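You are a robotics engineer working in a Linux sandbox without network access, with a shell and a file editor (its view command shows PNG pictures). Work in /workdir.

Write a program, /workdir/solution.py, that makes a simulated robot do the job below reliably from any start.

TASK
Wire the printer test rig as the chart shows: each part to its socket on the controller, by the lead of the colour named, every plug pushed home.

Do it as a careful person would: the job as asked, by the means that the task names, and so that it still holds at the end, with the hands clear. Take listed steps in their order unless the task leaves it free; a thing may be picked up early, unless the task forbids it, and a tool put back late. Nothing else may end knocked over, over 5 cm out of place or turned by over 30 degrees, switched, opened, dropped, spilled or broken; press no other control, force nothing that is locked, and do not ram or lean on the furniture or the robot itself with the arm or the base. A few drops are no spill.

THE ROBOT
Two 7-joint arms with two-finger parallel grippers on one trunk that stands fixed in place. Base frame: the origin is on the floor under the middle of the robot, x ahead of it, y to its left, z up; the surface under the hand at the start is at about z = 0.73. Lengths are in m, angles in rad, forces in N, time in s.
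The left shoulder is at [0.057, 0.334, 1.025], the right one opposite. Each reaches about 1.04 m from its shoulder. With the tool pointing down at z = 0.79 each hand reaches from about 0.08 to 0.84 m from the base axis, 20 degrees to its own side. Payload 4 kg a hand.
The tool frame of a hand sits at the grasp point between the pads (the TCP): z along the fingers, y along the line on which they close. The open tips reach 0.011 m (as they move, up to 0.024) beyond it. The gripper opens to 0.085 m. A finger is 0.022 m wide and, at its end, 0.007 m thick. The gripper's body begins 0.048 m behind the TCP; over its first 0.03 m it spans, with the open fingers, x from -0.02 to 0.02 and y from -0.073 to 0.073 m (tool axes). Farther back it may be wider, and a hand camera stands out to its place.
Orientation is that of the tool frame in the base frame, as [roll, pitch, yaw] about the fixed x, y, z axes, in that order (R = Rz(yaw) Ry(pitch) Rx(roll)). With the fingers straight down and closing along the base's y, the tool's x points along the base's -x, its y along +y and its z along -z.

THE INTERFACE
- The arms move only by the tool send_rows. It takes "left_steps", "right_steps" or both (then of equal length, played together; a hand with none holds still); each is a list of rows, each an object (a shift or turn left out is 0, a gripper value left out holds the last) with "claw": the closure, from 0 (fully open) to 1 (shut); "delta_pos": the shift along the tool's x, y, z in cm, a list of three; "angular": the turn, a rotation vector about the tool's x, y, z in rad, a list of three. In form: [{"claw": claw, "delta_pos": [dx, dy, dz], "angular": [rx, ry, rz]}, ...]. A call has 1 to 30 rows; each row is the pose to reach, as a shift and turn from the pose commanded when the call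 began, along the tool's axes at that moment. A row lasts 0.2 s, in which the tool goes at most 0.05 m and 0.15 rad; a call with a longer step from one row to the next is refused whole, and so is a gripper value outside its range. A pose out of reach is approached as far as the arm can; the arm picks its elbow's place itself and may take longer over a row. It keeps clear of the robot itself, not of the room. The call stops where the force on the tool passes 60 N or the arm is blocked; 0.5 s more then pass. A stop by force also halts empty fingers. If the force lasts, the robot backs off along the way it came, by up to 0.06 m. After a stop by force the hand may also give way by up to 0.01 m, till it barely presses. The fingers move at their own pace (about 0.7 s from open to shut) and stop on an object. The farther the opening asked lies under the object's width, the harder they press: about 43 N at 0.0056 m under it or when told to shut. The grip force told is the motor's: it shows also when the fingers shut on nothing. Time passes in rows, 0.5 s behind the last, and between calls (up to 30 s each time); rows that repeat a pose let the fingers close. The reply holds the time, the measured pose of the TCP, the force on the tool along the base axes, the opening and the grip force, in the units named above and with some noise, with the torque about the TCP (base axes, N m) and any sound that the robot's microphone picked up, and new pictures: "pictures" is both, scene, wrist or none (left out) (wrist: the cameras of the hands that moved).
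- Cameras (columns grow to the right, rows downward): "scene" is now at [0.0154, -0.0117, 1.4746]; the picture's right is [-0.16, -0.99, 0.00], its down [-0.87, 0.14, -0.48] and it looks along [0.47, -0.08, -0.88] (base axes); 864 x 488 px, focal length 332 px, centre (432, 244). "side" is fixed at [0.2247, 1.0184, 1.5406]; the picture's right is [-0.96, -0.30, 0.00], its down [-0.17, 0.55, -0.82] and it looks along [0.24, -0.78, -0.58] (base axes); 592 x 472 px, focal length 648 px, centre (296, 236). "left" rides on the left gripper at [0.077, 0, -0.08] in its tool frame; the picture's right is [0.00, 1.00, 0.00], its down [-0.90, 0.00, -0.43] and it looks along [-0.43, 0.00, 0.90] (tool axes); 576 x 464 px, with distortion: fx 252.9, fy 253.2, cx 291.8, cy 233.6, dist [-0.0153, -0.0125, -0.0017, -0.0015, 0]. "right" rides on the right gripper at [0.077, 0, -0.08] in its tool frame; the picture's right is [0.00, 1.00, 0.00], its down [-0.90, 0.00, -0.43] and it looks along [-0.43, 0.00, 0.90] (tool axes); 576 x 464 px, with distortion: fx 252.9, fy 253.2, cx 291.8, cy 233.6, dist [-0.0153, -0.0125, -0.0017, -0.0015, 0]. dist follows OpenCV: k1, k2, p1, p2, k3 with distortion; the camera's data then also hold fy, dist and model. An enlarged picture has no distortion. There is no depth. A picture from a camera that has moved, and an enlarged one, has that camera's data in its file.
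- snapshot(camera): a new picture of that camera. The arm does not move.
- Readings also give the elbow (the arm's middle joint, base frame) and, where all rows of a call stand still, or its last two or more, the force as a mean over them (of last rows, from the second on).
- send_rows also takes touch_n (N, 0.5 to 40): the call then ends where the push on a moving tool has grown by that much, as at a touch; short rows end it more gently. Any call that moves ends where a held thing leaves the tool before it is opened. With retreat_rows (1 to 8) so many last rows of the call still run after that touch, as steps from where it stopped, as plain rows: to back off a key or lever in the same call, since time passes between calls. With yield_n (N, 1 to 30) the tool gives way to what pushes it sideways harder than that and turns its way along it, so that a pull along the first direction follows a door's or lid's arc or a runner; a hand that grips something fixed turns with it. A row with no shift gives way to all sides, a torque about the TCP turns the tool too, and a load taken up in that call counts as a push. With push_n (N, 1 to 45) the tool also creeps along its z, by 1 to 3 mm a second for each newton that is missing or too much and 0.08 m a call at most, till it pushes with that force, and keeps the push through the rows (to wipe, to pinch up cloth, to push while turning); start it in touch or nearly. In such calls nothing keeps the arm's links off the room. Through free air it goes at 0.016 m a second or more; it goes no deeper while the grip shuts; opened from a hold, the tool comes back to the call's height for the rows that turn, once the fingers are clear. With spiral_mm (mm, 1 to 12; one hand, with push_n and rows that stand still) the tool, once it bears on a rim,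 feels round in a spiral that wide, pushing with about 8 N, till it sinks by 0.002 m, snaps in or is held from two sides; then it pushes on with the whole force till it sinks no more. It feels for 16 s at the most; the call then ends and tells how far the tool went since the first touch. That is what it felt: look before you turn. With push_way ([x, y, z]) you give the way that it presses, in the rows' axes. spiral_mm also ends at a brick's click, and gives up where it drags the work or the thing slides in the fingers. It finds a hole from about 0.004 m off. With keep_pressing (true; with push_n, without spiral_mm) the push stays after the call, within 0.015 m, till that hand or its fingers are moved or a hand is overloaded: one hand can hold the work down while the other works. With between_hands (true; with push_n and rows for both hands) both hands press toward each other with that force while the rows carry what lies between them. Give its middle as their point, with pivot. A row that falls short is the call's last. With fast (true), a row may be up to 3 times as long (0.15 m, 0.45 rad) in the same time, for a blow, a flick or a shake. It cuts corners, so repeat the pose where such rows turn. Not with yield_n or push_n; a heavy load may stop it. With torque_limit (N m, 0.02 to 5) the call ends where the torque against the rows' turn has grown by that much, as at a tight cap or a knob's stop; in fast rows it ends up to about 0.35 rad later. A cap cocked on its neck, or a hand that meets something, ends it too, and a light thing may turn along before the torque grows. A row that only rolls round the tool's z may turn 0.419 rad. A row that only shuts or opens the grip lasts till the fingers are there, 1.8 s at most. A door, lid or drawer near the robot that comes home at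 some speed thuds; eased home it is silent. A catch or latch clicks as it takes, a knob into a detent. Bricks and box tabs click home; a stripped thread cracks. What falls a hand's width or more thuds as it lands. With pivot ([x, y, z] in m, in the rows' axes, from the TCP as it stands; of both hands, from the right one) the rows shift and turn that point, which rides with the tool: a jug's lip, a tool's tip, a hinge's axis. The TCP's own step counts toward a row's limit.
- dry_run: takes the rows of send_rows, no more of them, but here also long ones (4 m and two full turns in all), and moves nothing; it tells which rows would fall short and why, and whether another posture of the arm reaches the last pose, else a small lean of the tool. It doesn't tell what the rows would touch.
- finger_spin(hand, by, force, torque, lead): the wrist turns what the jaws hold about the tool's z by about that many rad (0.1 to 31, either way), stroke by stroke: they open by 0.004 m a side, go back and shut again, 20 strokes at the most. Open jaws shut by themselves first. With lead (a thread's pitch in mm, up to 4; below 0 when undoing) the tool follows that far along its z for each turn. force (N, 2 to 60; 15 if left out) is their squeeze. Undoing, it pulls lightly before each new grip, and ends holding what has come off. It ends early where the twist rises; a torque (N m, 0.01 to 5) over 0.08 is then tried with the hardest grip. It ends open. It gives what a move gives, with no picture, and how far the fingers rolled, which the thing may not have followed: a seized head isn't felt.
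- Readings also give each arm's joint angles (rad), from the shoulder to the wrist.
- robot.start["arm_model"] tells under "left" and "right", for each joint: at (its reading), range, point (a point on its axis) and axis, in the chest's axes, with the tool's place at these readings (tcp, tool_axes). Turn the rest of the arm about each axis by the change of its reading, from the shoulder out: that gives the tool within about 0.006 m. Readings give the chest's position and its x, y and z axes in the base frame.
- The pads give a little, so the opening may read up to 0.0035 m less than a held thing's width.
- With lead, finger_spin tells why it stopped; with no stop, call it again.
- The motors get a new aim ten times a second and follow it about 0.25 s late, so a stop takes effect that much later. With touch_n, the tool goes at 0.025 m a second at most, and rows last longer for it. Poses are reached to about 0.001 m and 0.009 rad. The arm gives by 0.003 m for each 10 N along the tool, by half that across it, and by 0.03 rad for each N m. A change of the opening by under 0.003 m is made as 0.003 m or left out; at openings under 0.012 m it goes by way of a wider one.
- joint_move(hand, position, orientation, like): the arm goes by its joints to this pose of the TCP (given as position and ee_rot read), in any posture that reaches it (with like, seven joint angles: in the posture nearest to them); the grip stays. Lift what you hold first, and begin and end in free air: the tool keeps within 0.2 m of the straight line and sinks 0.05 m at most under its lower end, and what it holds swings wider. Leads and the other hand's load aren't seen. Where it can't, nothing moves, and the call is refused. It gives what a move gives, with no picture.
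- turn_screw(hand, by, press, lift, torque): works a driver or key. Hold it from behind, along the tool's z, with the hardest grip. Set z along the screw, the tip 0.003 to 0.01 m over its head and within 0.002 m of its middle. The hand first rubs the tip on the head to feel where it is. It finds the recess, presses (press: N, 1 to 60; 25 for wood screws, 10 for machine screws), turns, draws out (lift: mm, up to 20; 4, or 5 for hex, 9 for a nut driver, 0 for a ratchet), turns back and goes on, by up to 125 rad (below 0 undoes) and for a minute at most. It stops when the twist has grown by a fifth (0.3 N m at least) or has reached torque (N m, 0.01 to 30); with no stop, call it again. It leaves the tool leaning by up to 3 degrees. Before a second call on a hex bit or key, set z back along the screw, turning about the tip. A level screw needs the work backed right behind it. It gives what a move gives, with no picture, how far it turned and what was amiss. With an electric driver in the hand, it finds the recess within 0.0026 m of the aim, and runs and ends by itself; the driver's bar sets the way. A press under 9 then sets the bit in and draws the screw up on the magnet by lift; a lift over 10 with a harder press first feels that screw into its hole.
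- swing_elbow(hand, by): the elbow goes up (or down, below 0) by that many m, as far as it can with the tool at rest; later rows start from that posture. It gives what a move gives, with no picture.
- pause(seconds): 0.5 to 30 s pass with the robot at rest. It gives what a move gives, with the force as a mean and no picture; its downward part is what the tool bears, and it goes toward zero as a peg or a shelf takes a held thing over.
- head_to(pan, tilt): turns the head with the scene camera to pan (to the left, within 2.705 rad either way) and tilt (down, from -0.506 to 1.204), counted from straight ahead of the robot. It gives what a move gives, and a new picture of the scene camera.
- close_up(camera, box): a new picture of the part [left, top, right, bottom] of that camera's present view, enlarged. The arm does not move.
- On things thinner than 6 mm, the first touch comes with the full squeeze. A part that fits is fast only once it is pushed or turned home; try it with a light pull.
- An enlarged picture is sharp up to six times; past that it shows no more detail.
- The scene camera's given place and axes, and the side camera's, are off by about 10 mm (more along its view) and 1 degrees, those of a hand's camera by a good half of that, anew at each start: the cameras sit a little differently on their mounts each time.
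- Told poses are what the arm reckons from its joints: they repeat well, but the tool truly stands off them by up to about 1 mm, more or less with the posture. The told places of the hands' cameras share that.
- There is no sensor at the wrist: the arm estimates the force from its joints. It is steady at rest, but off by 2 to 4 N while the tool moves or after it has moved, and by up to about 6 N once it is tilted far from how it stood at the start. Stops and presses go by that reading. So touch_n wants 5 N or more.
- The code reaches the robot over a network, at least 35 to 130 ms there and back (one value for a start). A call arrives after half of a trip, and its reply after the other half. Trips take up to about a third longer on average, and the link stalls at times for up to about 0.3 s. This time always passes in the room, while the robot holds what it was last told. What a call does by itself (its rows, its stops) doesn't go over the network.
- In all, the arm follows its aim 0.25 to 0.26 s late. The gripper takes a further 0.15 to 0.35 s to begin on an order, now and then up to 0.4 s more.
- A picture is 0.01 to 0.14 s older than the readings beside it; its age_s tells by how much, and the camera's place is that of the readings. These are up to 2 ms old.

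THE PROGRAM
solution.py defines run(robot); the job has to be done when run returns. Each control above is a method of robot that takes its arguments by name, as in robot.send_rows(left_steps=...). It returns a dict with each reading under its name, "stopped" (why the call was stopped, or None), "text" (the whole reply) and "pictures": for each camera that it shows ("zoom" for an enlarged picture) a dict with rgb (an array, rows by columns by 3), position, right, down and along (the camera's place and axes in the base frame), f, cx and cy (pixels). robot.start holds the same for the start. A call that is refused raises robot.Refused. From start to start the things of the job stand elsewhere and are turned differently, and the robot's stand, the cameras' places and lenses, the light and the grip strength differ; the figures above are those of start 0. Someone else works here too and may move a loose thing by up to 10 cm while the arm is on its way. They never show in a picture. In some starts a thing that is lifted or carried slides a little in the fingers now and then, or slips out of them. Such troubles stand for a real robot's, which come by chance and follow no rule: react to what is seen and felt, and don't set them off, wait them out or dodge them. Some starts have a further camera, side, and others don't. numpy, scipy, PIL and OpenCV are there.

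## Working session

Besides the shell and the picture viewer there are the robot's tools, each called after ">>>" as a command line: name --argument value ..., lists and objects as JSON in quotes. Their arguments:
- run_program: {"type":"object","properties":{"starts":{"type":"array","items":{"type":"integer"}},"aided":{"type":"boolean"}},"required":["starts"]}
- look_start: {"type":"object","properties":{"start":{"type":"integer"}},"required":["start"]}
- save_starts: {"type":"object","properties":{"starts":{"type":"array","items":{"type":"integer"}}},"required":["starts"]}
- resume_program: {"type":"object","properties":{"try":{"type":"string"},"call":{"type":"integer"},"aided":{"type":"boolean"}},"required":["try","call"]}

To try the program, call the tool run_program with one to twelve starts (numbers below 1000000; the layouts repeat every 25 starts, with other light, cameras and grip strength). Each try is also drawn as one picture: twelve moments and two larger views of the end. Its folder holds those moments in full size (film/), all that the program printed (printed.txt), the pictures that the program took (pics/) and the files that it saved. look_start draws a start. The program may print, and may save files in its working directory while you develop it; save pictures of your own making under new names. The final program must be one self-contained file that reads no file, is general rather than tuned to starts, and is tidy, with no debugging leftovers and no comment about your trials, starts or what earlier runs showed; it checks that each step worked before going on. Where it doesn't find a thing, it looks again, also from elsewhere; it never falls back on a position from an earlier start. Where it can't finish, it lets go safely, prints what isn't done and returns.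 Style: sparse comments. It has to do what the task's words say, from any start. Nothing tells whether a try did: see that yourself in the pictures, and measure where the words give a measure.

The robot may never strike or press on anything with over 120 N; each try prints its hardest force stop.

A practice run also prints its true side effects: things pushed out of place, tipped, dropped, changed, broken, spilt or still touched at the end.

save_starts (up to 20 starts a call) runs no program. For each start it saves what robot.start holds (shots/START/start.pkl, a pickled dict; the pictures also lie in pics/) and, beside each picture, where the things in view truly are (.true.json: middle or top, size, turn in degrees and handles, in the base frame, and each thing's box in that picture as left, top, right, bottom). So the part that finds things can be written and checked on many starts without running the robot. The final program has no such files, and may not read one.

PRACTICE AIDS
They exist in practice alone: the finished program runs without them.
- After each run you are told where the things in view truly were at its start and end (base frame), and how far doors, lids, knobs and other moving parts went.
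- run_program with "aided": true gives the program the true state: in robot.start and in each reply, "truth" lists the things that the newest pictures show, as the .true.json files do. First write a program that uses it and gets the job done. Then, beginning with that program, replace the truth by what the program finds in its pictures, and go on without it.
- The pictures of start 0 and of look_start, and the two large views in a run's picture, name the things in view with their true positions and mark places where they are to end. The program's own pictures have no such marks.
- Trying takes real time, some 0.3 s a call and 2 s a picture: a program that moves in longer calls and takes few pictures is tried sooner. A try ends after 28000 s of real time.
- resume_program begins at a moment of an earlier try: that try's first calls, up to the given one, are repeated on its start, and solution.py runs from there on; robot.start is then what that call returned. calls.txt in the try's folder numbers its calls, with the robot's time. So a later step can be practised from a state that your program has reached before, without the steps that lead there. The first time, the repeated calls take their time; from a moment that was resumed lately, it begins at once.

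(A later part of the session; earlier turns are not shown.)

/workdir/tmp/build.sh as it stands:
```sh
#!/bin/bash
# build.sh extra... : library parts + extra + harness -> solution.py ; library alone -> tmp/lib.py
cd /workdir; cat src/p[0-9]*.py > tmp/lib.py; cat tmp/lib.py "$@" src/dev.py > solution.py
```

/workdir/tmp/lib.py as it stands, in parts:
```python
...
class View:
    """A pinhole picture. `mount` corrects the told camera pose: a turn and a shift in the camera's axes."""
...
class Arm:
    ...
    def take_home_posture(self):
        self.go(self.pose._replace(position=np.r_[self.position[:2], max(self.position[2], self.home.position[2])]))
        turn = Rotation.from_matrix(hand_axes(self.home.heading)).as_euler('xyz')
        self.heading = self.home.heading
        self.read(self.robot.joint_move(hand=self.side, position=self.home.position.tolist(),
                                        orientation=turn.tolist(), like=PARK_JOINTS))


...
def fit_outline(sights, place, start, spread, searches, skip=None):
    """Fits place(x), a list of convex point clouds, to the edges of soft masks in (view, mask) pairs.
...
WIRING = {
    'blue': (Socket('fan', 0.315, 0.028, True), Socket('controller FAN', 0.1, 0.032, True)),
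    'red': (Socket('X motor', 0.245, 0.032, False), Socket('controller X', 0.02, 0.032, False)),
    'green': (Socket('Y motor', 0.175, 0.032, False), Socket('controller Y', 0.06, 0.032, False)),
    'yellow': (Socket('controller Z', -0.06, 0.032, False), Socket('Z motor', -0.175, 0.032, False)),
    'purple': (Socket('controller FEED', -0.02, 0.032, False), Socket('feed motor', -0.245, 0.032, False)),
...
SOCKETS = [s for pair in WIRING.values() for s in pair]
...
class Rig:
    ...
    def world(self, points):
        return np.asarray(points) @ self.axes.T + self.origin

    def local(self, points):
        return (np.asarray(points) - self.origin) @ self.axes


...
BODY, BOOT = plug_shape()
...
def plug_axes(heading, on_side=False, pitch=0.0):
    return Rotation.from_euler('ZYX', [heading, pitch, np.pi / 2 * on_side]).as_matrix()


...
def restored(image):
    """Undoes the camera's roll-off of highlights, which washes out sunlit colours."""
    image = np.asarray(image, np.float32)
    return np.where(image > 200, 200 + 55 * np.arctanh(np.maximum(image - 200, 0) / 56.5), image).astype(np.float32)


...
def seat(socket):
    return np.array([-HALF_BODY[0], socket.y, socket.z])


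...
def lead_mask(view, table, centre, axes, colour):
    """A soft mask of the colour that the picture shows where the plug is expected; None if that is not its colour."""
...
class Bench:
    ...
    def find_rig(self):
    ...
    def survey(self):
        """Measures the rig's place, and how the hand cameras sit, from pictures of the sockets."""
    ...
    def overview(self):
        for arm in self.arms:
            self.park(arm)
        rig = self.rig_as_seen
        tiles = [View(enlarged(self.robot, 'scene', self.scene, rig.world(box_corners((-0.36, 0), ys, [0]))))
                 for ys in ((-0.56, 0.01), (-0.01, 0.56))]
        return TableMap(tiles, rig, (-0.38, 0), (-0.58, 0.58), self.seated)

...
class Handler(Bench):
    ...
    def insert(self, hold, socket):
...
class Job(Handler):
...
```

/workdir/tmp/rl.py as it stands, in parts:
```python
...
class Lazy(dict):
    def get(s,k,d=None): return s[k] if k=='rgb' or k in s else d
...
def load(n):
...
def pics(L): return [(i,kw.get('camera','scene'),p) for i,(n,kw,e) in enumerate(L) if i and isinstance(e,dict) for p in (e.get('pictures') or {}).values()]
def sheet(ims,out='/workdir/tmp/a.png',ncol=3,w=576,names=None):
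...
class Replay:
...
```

```bash
cd /workdir; grep -A4 -E 'to X motor call 96' runs/014_start9/out.txt | cut -c1-220;  grep -E 'press|line up' runs/014_start9/out.txt | cut -c1-400; python3 -c "
import sys; sys.path.insert(0,'tmp')
from rl import *
L=load('14_9'); P=[(i,p) for i,c,p in pics(L) if 100<i<160]
L5=load('14_5'); P5=[(i,p) for i,c,p in pics(L5) if c=='scene' and i in (143,177,208,209)]
Q=[(i,p) for i,p in P if i<142]+P5
sheet([p['rgb'] for i,p in Q],ncol=4,w=480,names=[i for i,p in Q])
for i in range(108,138):
    e=L[i][2]
    if L[i][0]=='send_rows': print(i,e['right_position'],e['right_ee_rot'],e.get('right_mean force'),e['right_opening'],e['right_grasp_force'],e['right_torque'])
" | awk 'NR%2==0'
```

```text
red: from [-0.092  0.22 ] to X motor call 96 order rgbpyo
  pick red [-0.088  0.22 ] h 0.05 side False score 0.89 room [0.06 0.06] [0.06 0.06] right lean 0.0 twist 0.00
  grip open 0.018 tips 0.002 err [-0.4  0.7  0. ] F [-0.23 -0.86  1.94] offset [ 0.2  0.3 -0. ] score 0.85 dh 0.007
  carried None [-1.9 -2.5  1.2] 0.018
  line up X motor seen True hole [-0.1  0.5  0. ] slid [ 0.2 -0.  -0.   0.6  3.1] share 0.83
  line up X motor seen True hole [-0.1  0.5  0. ] slid [ 0.2 -0.  -0.   0.6  3.1] share 0.83
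  press X motor False -0.0/1 1.6/1 3.4/1 5.1/8 5.3/11 5.5/14 6.1/17 6.3/19 6.5/21 7.2/24 7.4/26 8.0/30 8.3/32 8.6/32 8.7/32 8.9/33 9.1/32 9.6/32 9.9/32 10.1/33 10.4/33 10.6/33 10.8/33 11.3/34 [-34.   3.  -8.] [ 0.   0.1 -2.5]
110 [0.6411, -0.2152, 0.7815] [3.142, -0.002, 0.003] None 0.018 31.9 [0.13, -0.28, 0.06]
112 [0.6375, -0.2143, 0.7811] [3.142, -0.002, 0.003] [-0.73, 0.46, -0.19] 0.018 31.9 [0.07, 0.03, 0.11]
114 [0.634, -0.2149, 0.7831] [-3.141, -0.009, 0.003] [5.74, -1.28, 2.99] 0.018 32.1 [0.37, 0.21, 0.09]
116 [0.6336, -0.215, 0.7834] [3.141, -0.02, 0.002] [12.38, -1.6, 0.8] 0.018 31.6 [0.49, 0.02, 0.05]
118 [0.6328, -0.2151, 0.7835] [3.142, -0.03, 0.0] [17.06, -0.65, -2.24] 0.018 31.6 [0.44, -0.06, -0.01]
120 [0.6319, -0.2151, 0.7835] [-3.142, -0.038, -0.002] [22.63, 0.48, -2.69] 0.018 32.0 [0.3, -0.14, 0.01]
122 [0.6311, -0.2154, 0.7837] [-3.136, -0.044, -0.003] [28.08, 1.1, -4.82] 0.018 31.3 [0.51, -0.32, 0.15]
124 [0.6305, -0.2155, 0.7837] [-3.136, -0.051, -0.003] [29.88, 0.5, -3.93] 0.018 31.6 [0.48, -0.25, 0.16]
126 [0.6302, -0.2155, 0.7838] [-3.138, -0.058, -0.004] [30.95, -0.16, -4.17] 0.018 32.4 [0.35, -0.11, 0.18]
128 [0.6295, -0.2154, 0.7839] [-3.135, -0.071, -0.003] [30.12, -0.44, -5.39] 0.018 31.7 [0.28, -0.38, 0.19]
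130 [0.629, -0.2155, 0.7841] [-3.135, -0.084, -0.003] [30.8, -1.4, -5.65] 0.018 31.8 [0.27, -0.42, 0.22]
132 [0.6285, -0.2153, 0.7841] [-3.133, -0.094, -0.003] [31.36, -2.41, -5.97] 0.018 32.0 [0.27, -0.41, 0.23]
134 [0.6278, -0.2155, 0.784] [-3.133, -0.105, -0.003] [31.83, -3.27, -6.24] 0.018 32.3 [-0.08, 0.06, 0.28]
136 [0.6629, -0.2155, 0.7872] [-3.133, -0.103, -0.005] [-1.04, -1.1, -0.17] 0.0281 0.1 [0.35, 0.1, 0.03]
```

View /workdir/tmp/a.png

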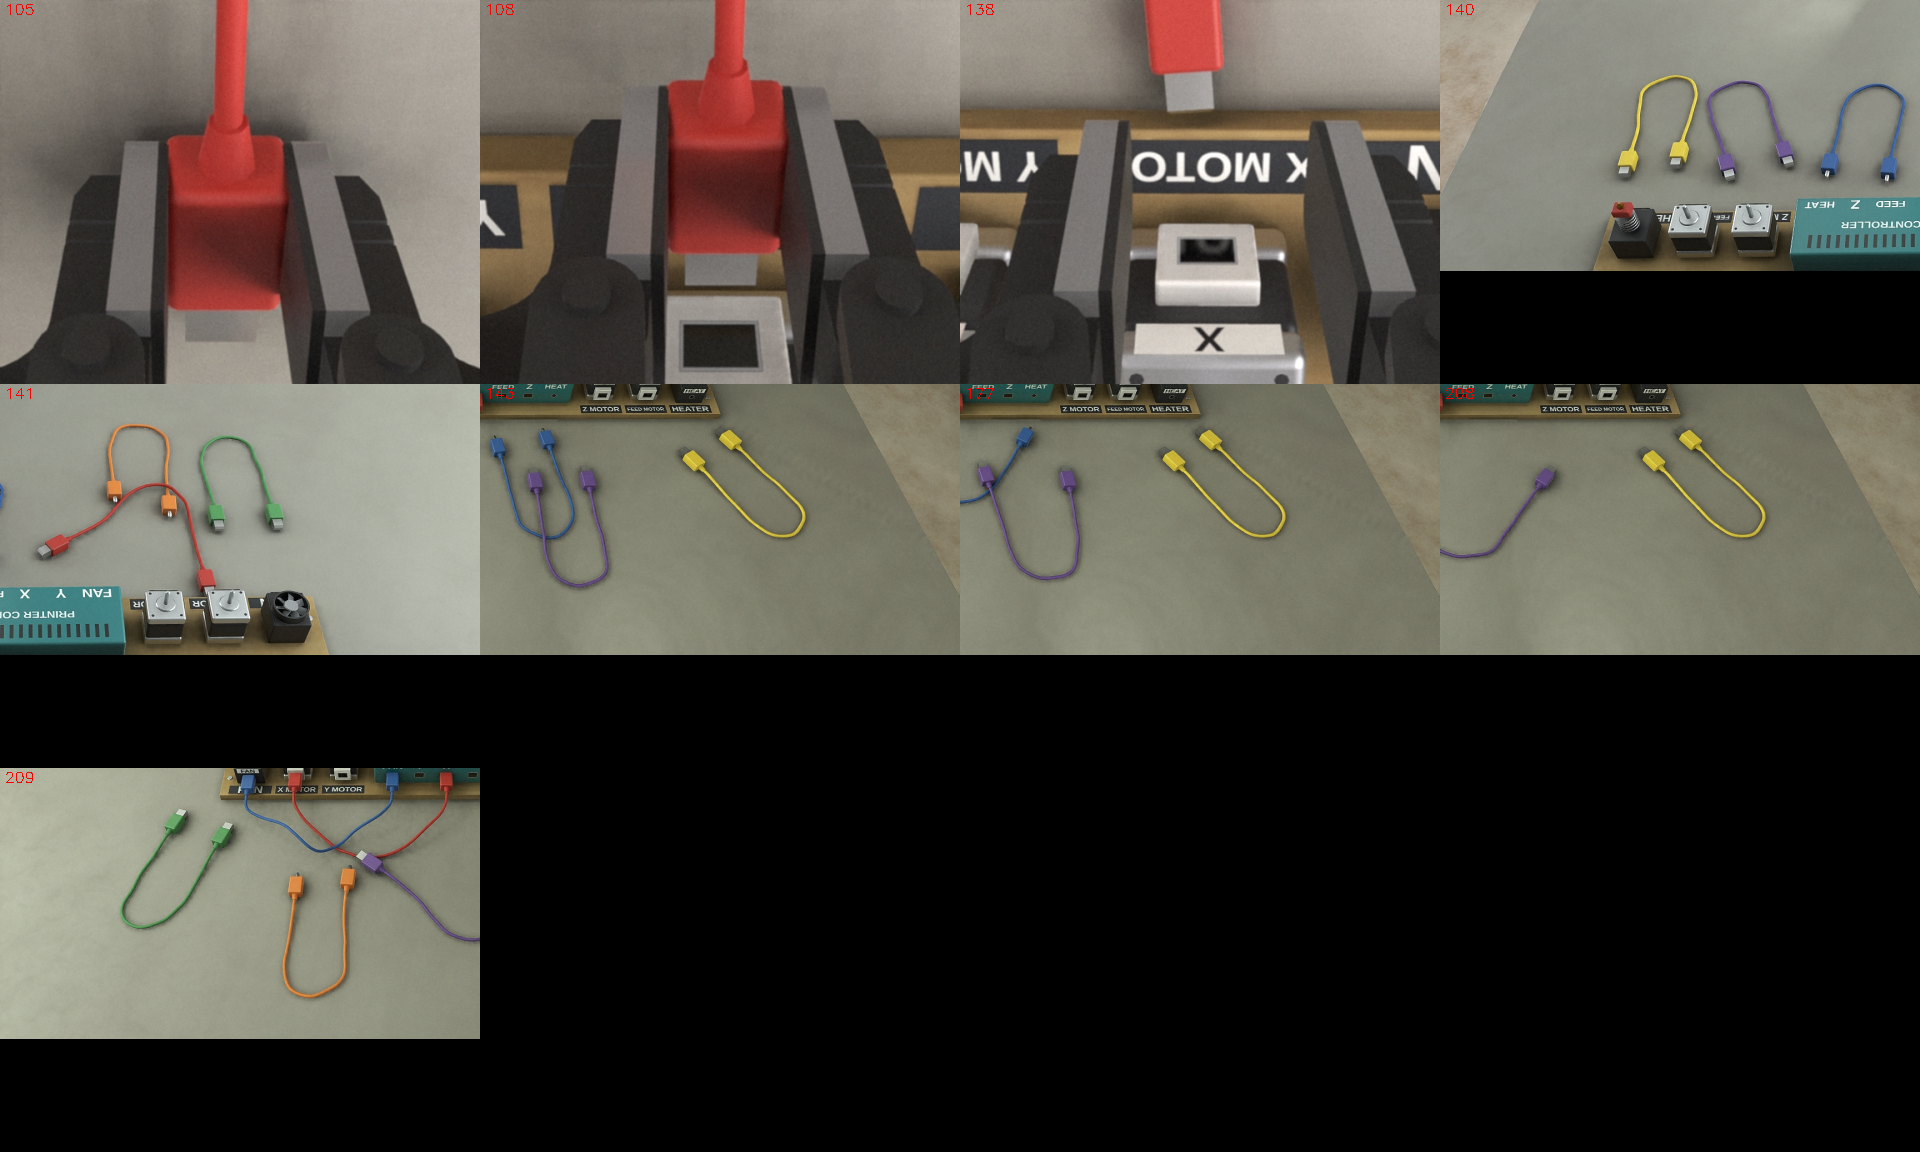

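```bash
cd /workdir; cat > tmp/pr.py <<'EOF'
import sys; sys.path.insert(0,'/workdir/tmp')
from rl import *; from lib import *
def presses(L):
    out=[];cur=[]
    for i,(n,kw,e) in enumerate(L):
        side=[s for s in ('left','right') if s+'_steps' in kw]
        ok=n=='send_rows' and len(kw[side[0]+'_steps'])==3 and 'angular' not in kw[side[0]+'_steps'][0] and 'delta_pos' in kw[side[0]+'_steps'][0]
        if ok: cur.append(i); s=side[0]
        elif cur:
            if len(cur)>3: out.append((s,[cur[0]-1]+cur+[i]))
            cur=[]
    return out
if __name__=='__main__':
  for r in sys.argv[1:]:
    L=load(r)
    for s,idx in presses(L):
        P=np.array([L[i][2][s+'_position'] for i in idx]); R=[Rotation.from_euler('xyz',L[i][2][s+'_ee_rot']) for i in idx]
        F=np.array([L[i][2].get(s+'_mean force',L[i][2][s+'_ft_force']) for i in idx])
        fw=np.sign(P[-2,0]-P[0,0]); rv=np.array([(q*R[0].inv()).as_rotvec() for q in R])*fw
        d=(P-P[0])*1000*[fw,fw,1]; f=(F-F[0])*[fw,fw,1]
        k=np.argmin(f[:,0])
        print(r,s[0],f'y{P[0,1]:+.2f} z0 {P[0,2]:.4f} dz',' '.join(f'{x:.1f}' for x in d[1:9,2]),f'| peak F {f[k].round(0)} d {d[k].round(1)} rot {(rv[k]*1000).round(0)} | end d {d[-1].round(1)} F {f[-1].round(0)}')
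EOF
python3 tmp/pr.py 12_0 13_0 14_5 14_9
```

```text
12_0 l y+0.04 z0 0.7829 dz -0.1 -0.3 0.0 0.1 -0.1 -0.2 -0.1 0.2 | peak F [-29.   9.  10.] d [12.2 -0.5  0.5] rot [10. 26. -1.] | end d [16.5 -0.1 -0.2] F [ 2. -0.  1.]
12_0 l y+0.27 z0 0.7812 dz 0.0 0.3 0.1 0.2 0.1 0.3 0.2 0.5 | peak F [-21.   2.   8.] d [11.2 -0.4  0.6] rot [-5. 19.  2.] | end d [15.3 -0.2  0. ] F [-4. -2.  0.]
12_0 l y+0.20 z0 0.7816 dz -0.1 -0.1 -0.1 0.0 -0.2 0.0 0.0 -0.2 | peak F [-13.   0.   3.] d [10.  -0.2  0. ] rot [ 1. 16. -5.] | end d [14.3 -0.4 -0.3] F [-1. -1. -0.]
12_0 l y+0.08 z0 0.7814 dz -0.1 -0.3 -0.1 -0.1 0.0 0.0 0.1 -0.3 | peak F [-22.   5.   6.] d [10.4 -0.7  0.3] rot [ 5. 25. -4.] | end d [14.3 -0.9 -0.4] F [-1. -0. -1.]
12_0 r y-0.23 z0 0.7812 dz -0.3 -0.5 -0.4 -0.3 -0.2 0.0 -0.1 -0.1 | peak F [-13.  -2.   4.] d [11.6 -0.1 -0.1] rot [-2. 16.  1.] | end d [15.5 -0.3 -0.5] F [-2. -1.  1.]
12_0 r y-0.00 z0 0.7831 dz -0.3 -0.7 -0.8 -0.6 -0.9 -0.8 -0.4 -0.3 | peak F [-20.  -6.   7.] d [10.9  0.4 -0.2] rot [-7. 19.  3.] | end d [15.6  0.2 -0.6] F [-3.  0.  2.]
12_0 r y-0.16 z0 0.7820 dz -0.6 -0.4 -0.8 -0.9 -0.9 -0.9 -0.8 -0.7 | peak F [-22.  -4.   7.] d [12.5  0.6 -0.5] rot [-8. 21.  3.] | end d [16.   0.6 -0.9] F [-3.  0.  1.]
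12_0 r y-0.04 z0 0.7821 dz -0.1 -0.1 -0.1 0.1 0.2 0.2 0.0 0.0 | peak F [-15.  -5.   6.] d [12.8  0.6 -0.1] rot [-3. 11.  0.] | end d [14.3  0.4 -0.1] F [-3. -2.  1.]
13_0 l y+0.12 z0 0.7813 dz -0.8 -0.6 -0.6 -0.5 -0.5 -0.4 -0.3 -0.6 | peak F [-13.   3.   5.] d [ 8.2  0.6 -0.3] rot [ 4. 12. -0.] | end d [12.2  0.5 -0.7] F [-4.  0.  1.]
13_0 l y+0.33 z0 0.7785 dz -0.3 0.0 -0.2 -0.1 0.0 0.1 0.3 0.3 | peak F [-24.   3.   8.] d [9.2 0.4 0.4] rot [ 5. 24.  0.] | end d [12.6  0.4  0.1] F [-4.  1.  1.]
13_0 r y-0.15 z0 0.7805 dz -0.1 0.1 0.1 0.4 0.5 0.5 0.4 0.5 | peak F [-13.  -5.   6.] d [15.3 -0.6  0.6] rot [-5. 12.  0.] | end d [15.2 -0.6  0.4] F [-2. -3.  2.]
13_0 r y-0.04 z0 0.7822 dz -0.1 -0.7 -0.6 -0.4 -0.4 -0.4 -0.3 -0.4 | peak F [-21.  -7.   8.] d [11.2 -0.1 -0.2] rot [-6. 23.  2.] | end d [15.3 -0.1 -0.7] F [-1. -2.  1.]
14_5 r y-0.06 z0 0.7815 dz 0.3 0.1 0.0 -0.1 -0.1 0.0 0.0 0.4 | peak F [-16.  -2.   4.] d [12.3  0.4  0.5] rot [-4. 17.  3.] | end d [16.3  0.2  0.3] F [-6. -2.  0.]
14_5 l y+0.16 z0 0.7818 dz -1.1 -0.5 -0.3 -0.3 -0.2 -0.1 -0.3 -0.2 | peak F [-22.   4.   6.] d [11.9  0.2  0.3] rot [  3.  34. -13.] | end d [15.4  0.  -0.4] F [-2.  0.  0.]
14_5 l y+0.02 z0 0.7831 dz 0.0 -0.1 -0.2 -0.2 -0.1 0.0 0.3 0.3 | peak F [-25.   6.   7.] d [9.3 0.2 0.8] rot [ 6. 26. -4.] | end d [13.1  0.  -0.2] F [-1.  0.  1.]
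14_5 l y+0.23 z0 0.7789 dz 0.2 0.0 -0.2 0.0 0.2 0.1 0.0 0.4 | peak F [-11.   2.   2.] d [8.5 0.3 0.1] rot [ 1. 10. -2.] | end d [12.1  0.1  0.2] F [-2.  0.  1.]
14_5 r y-0.10 z0 0.7861 dz -0.6 -0.2 -0.3 -2.3 -2.1 -2.1 -2.0 -1.8 | peak F [-31.  -7.   8.] d [ 7.7  0.3 -1.3] rot [-11.  49.   6.] | end d [17.2  0.5 -1.7] F [-2.  0. -3.]
14_5 r y-0.33 z0 0.7814 dz 0.4 0.3 0.0 -0.1 0.1 0.2 0.2 0.5 | peak F [-12.   1.   4.] d [14.9  0.8  0.3] rot [ 0. 14.  1.] | end d [15.4  0.8  0. ] F [0. 4. 2.]
14_5 r y-0.25 z0 0.7814 dz 0.1 -0.4 -0.2 -0.2 -0.2 0.0 -0.2 0.0 | peak F [-10.   0.   0.] d [10.2 -0.4  0. ] rot [ 1. 11.  0.] | end d [14.5 -0.1  0. ] F [-3.  0. -2.]
14_5 r y-0.14 z0 0.7821 dz 0.0 -0.3 -0.7 -0.6 -0.4 -0.5 -0.4 -0.4 | peak F [-17.  -4.   4.] d [10.8  0.  -0.1] rot [ 5. 14.  4.] | end d [14.8  0.1 -0.6] F [-3. -1.  0.]
14_5 r y-0.18 z0 0.7817 dz -0.3 -0.9 -0.8 -0.6 -0.9 -0.7 -0.6 -0.5 | peak F [-22.  -3.   4.] d [ 9.2 -0.1 -0.3] rot [-6. 26.  2.] | end d [12.6 -0.3 -0.6] F [-1.  1. -0.]
14_5 r y-0.39 z0 0.7776 dz 0.1 -0.6 -0.4 -0.3 -0.4 -0.3 -0.4 -0.2 | peak F [-26.   2.   5.] d [ 7.7 -0.4 -0.2] rot [ 0. 23. -2.] | end d [11.5 -0.2 -0.7] F [-4.  1. -1.]
14_5 l y+0.09 z0 0.7829 dz -0.4 -0.6 -0.5 -0.5 -0.6 -0.5 -0.5 -0.5 | peak F [-14.   5.   3.] d [14.   0.6 -0.1] rot [-3. 11. -2.] | end d [16.9  0.8 -0.4] F [-3.  3.  1.]
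14_5 l y-0.02 z0 0.7825 dz 0.3 -0.2 -0.3 -0.1 -0.2 -0.1 0.0 0.1 | peak F [-18.   3.   5.] d [10.8 -1.6  0.1] rot [ 4. 19. -5.] | end d [14.5 -1.4  0.1] F [-3. -3. -1.]
14_9 r y-0.22 z0 0.7815 dz -0.4 -0.4 0.1 1.6 1.8 1.9 1.9 2.0 | peak F [-34.   3.  -8.] d [13.3  0.3  2.5] rot [ -8. 103.   6.] | end d [-21.9   0.3   5.6] F [-1.  1. -2.]
```

```bash
cd /workdir; cat >> src/p4_plugs.py <<'EOF'


def gap_at(view, rig, socket, colour):
    """How far the plug in a socket stands out; None if no plug of this colour is seen there."""
    light = view.rgb[::4, ::4].reshape(-1, 3).astype(np.float32)
    mask = lead_mask(view, white_of(view), rig.world(seat(socket)), plug_axes(rig.heading), colour)
    if mask is None:
        return None
    fits = []
    for on_side in (False, True) if socket.round else (False,):
        place = lambda x: [rig.world(p @ plug_axes(0, on_side).T + seat(socket) + [x[0], x[1], 0]) for p in (BODY, BOOT)]
        fits.append(fit_outline([(view, mask)], place, [-0.002, 0], [0.01, 0.003], [0.008, 0.006, 0.004, 0.003, 0.002]))
    x, share = max(fits, key=lambda fit: fit[1])
    return -x[0], x[1], share
EOF
tmp/build.sh; cat > tmp/t7.py <<'EOF'
import sys,time; sys.path.insert(0,'/workdir/tmp')
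from rl import *; from lib import *
import lib
def setup(run):
    r=Replay(run); j=Job(r)
    lib.print=lambda *a,**k:None
    for a in j.arms: a.take_home_posture()
    j.find_rig(); j.survey(); del lib.print
    return r,j
if __name__=='__main__':
  for run in sys.argv[1:]:
    r,j=setup(run); m=j.overview(); L=r.L
    ims=[]
    for i,c,p in pics(L):
        if c in('left','right') and L[i-2][0]=='send_rows' and 'claw' in L[i-2][1][c+'_steps'][0] and 'angular' in L[i-1][1].get(c+'_steps',[{}])[0] and i>45:
            arm=j.arms[c=='right']; v=View(p,arm.mount); y=j.rig.local(L[i-1][2][c+'_position'])[1]
            s=min(SOCKETS,key=lambda s:abs(s.y-y)); col=[k for k in WIRING if s in WIRING[k]][0]
            lib.white_of=lambda v: np.median(balanced_cast,0)
            hov=[q for k,cc,q in pics(L) if cc==c and k<i][-4]
            balanced_cast=restored(hov['rgb']).reshape(-1,3)
            g=gap_at(v,j.rig,s,col); print(run,s.name,g and np.round(np.array(g)*[1000,1000,1],2)); ims.append(v.rgb)
    if len(ims)>5: sheet(ims,ncol=6,w=300)
EOF
python3 tmp/t7.py 14_5
```

```text
14_5 controller X [0.5  0.33 0.94]
14_5 X motor [0.02 0.22 0.93]
14_5 controller FAN [-0.61  0.26  0.94]
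14_5 controller Z [ 6.75 -0.79  0.1 ]
14_5 fan [ 0.59 -0.21  0.92]
14_5 controller FAN [0.26 0.65 0.75]
14_5 controller FEED [0.09 0.35 0.92]
14_5 feed motor [-0.45  0.05  0.92]
14_5 Z motor [0.39 0.17 0.87]
14_5 controller Z [0.11 0.37 0.84]
14_5 controller HEAT [0.72 0.23 0.88]
14_5 controller X [0.37 0.71 0.87]
14_5 heater [-0.85  0.22  0.81]
14_5 Y motor [-0.76  0.12  0.92]
14_5 controller Y [-0.62  0.12  0.89]
```

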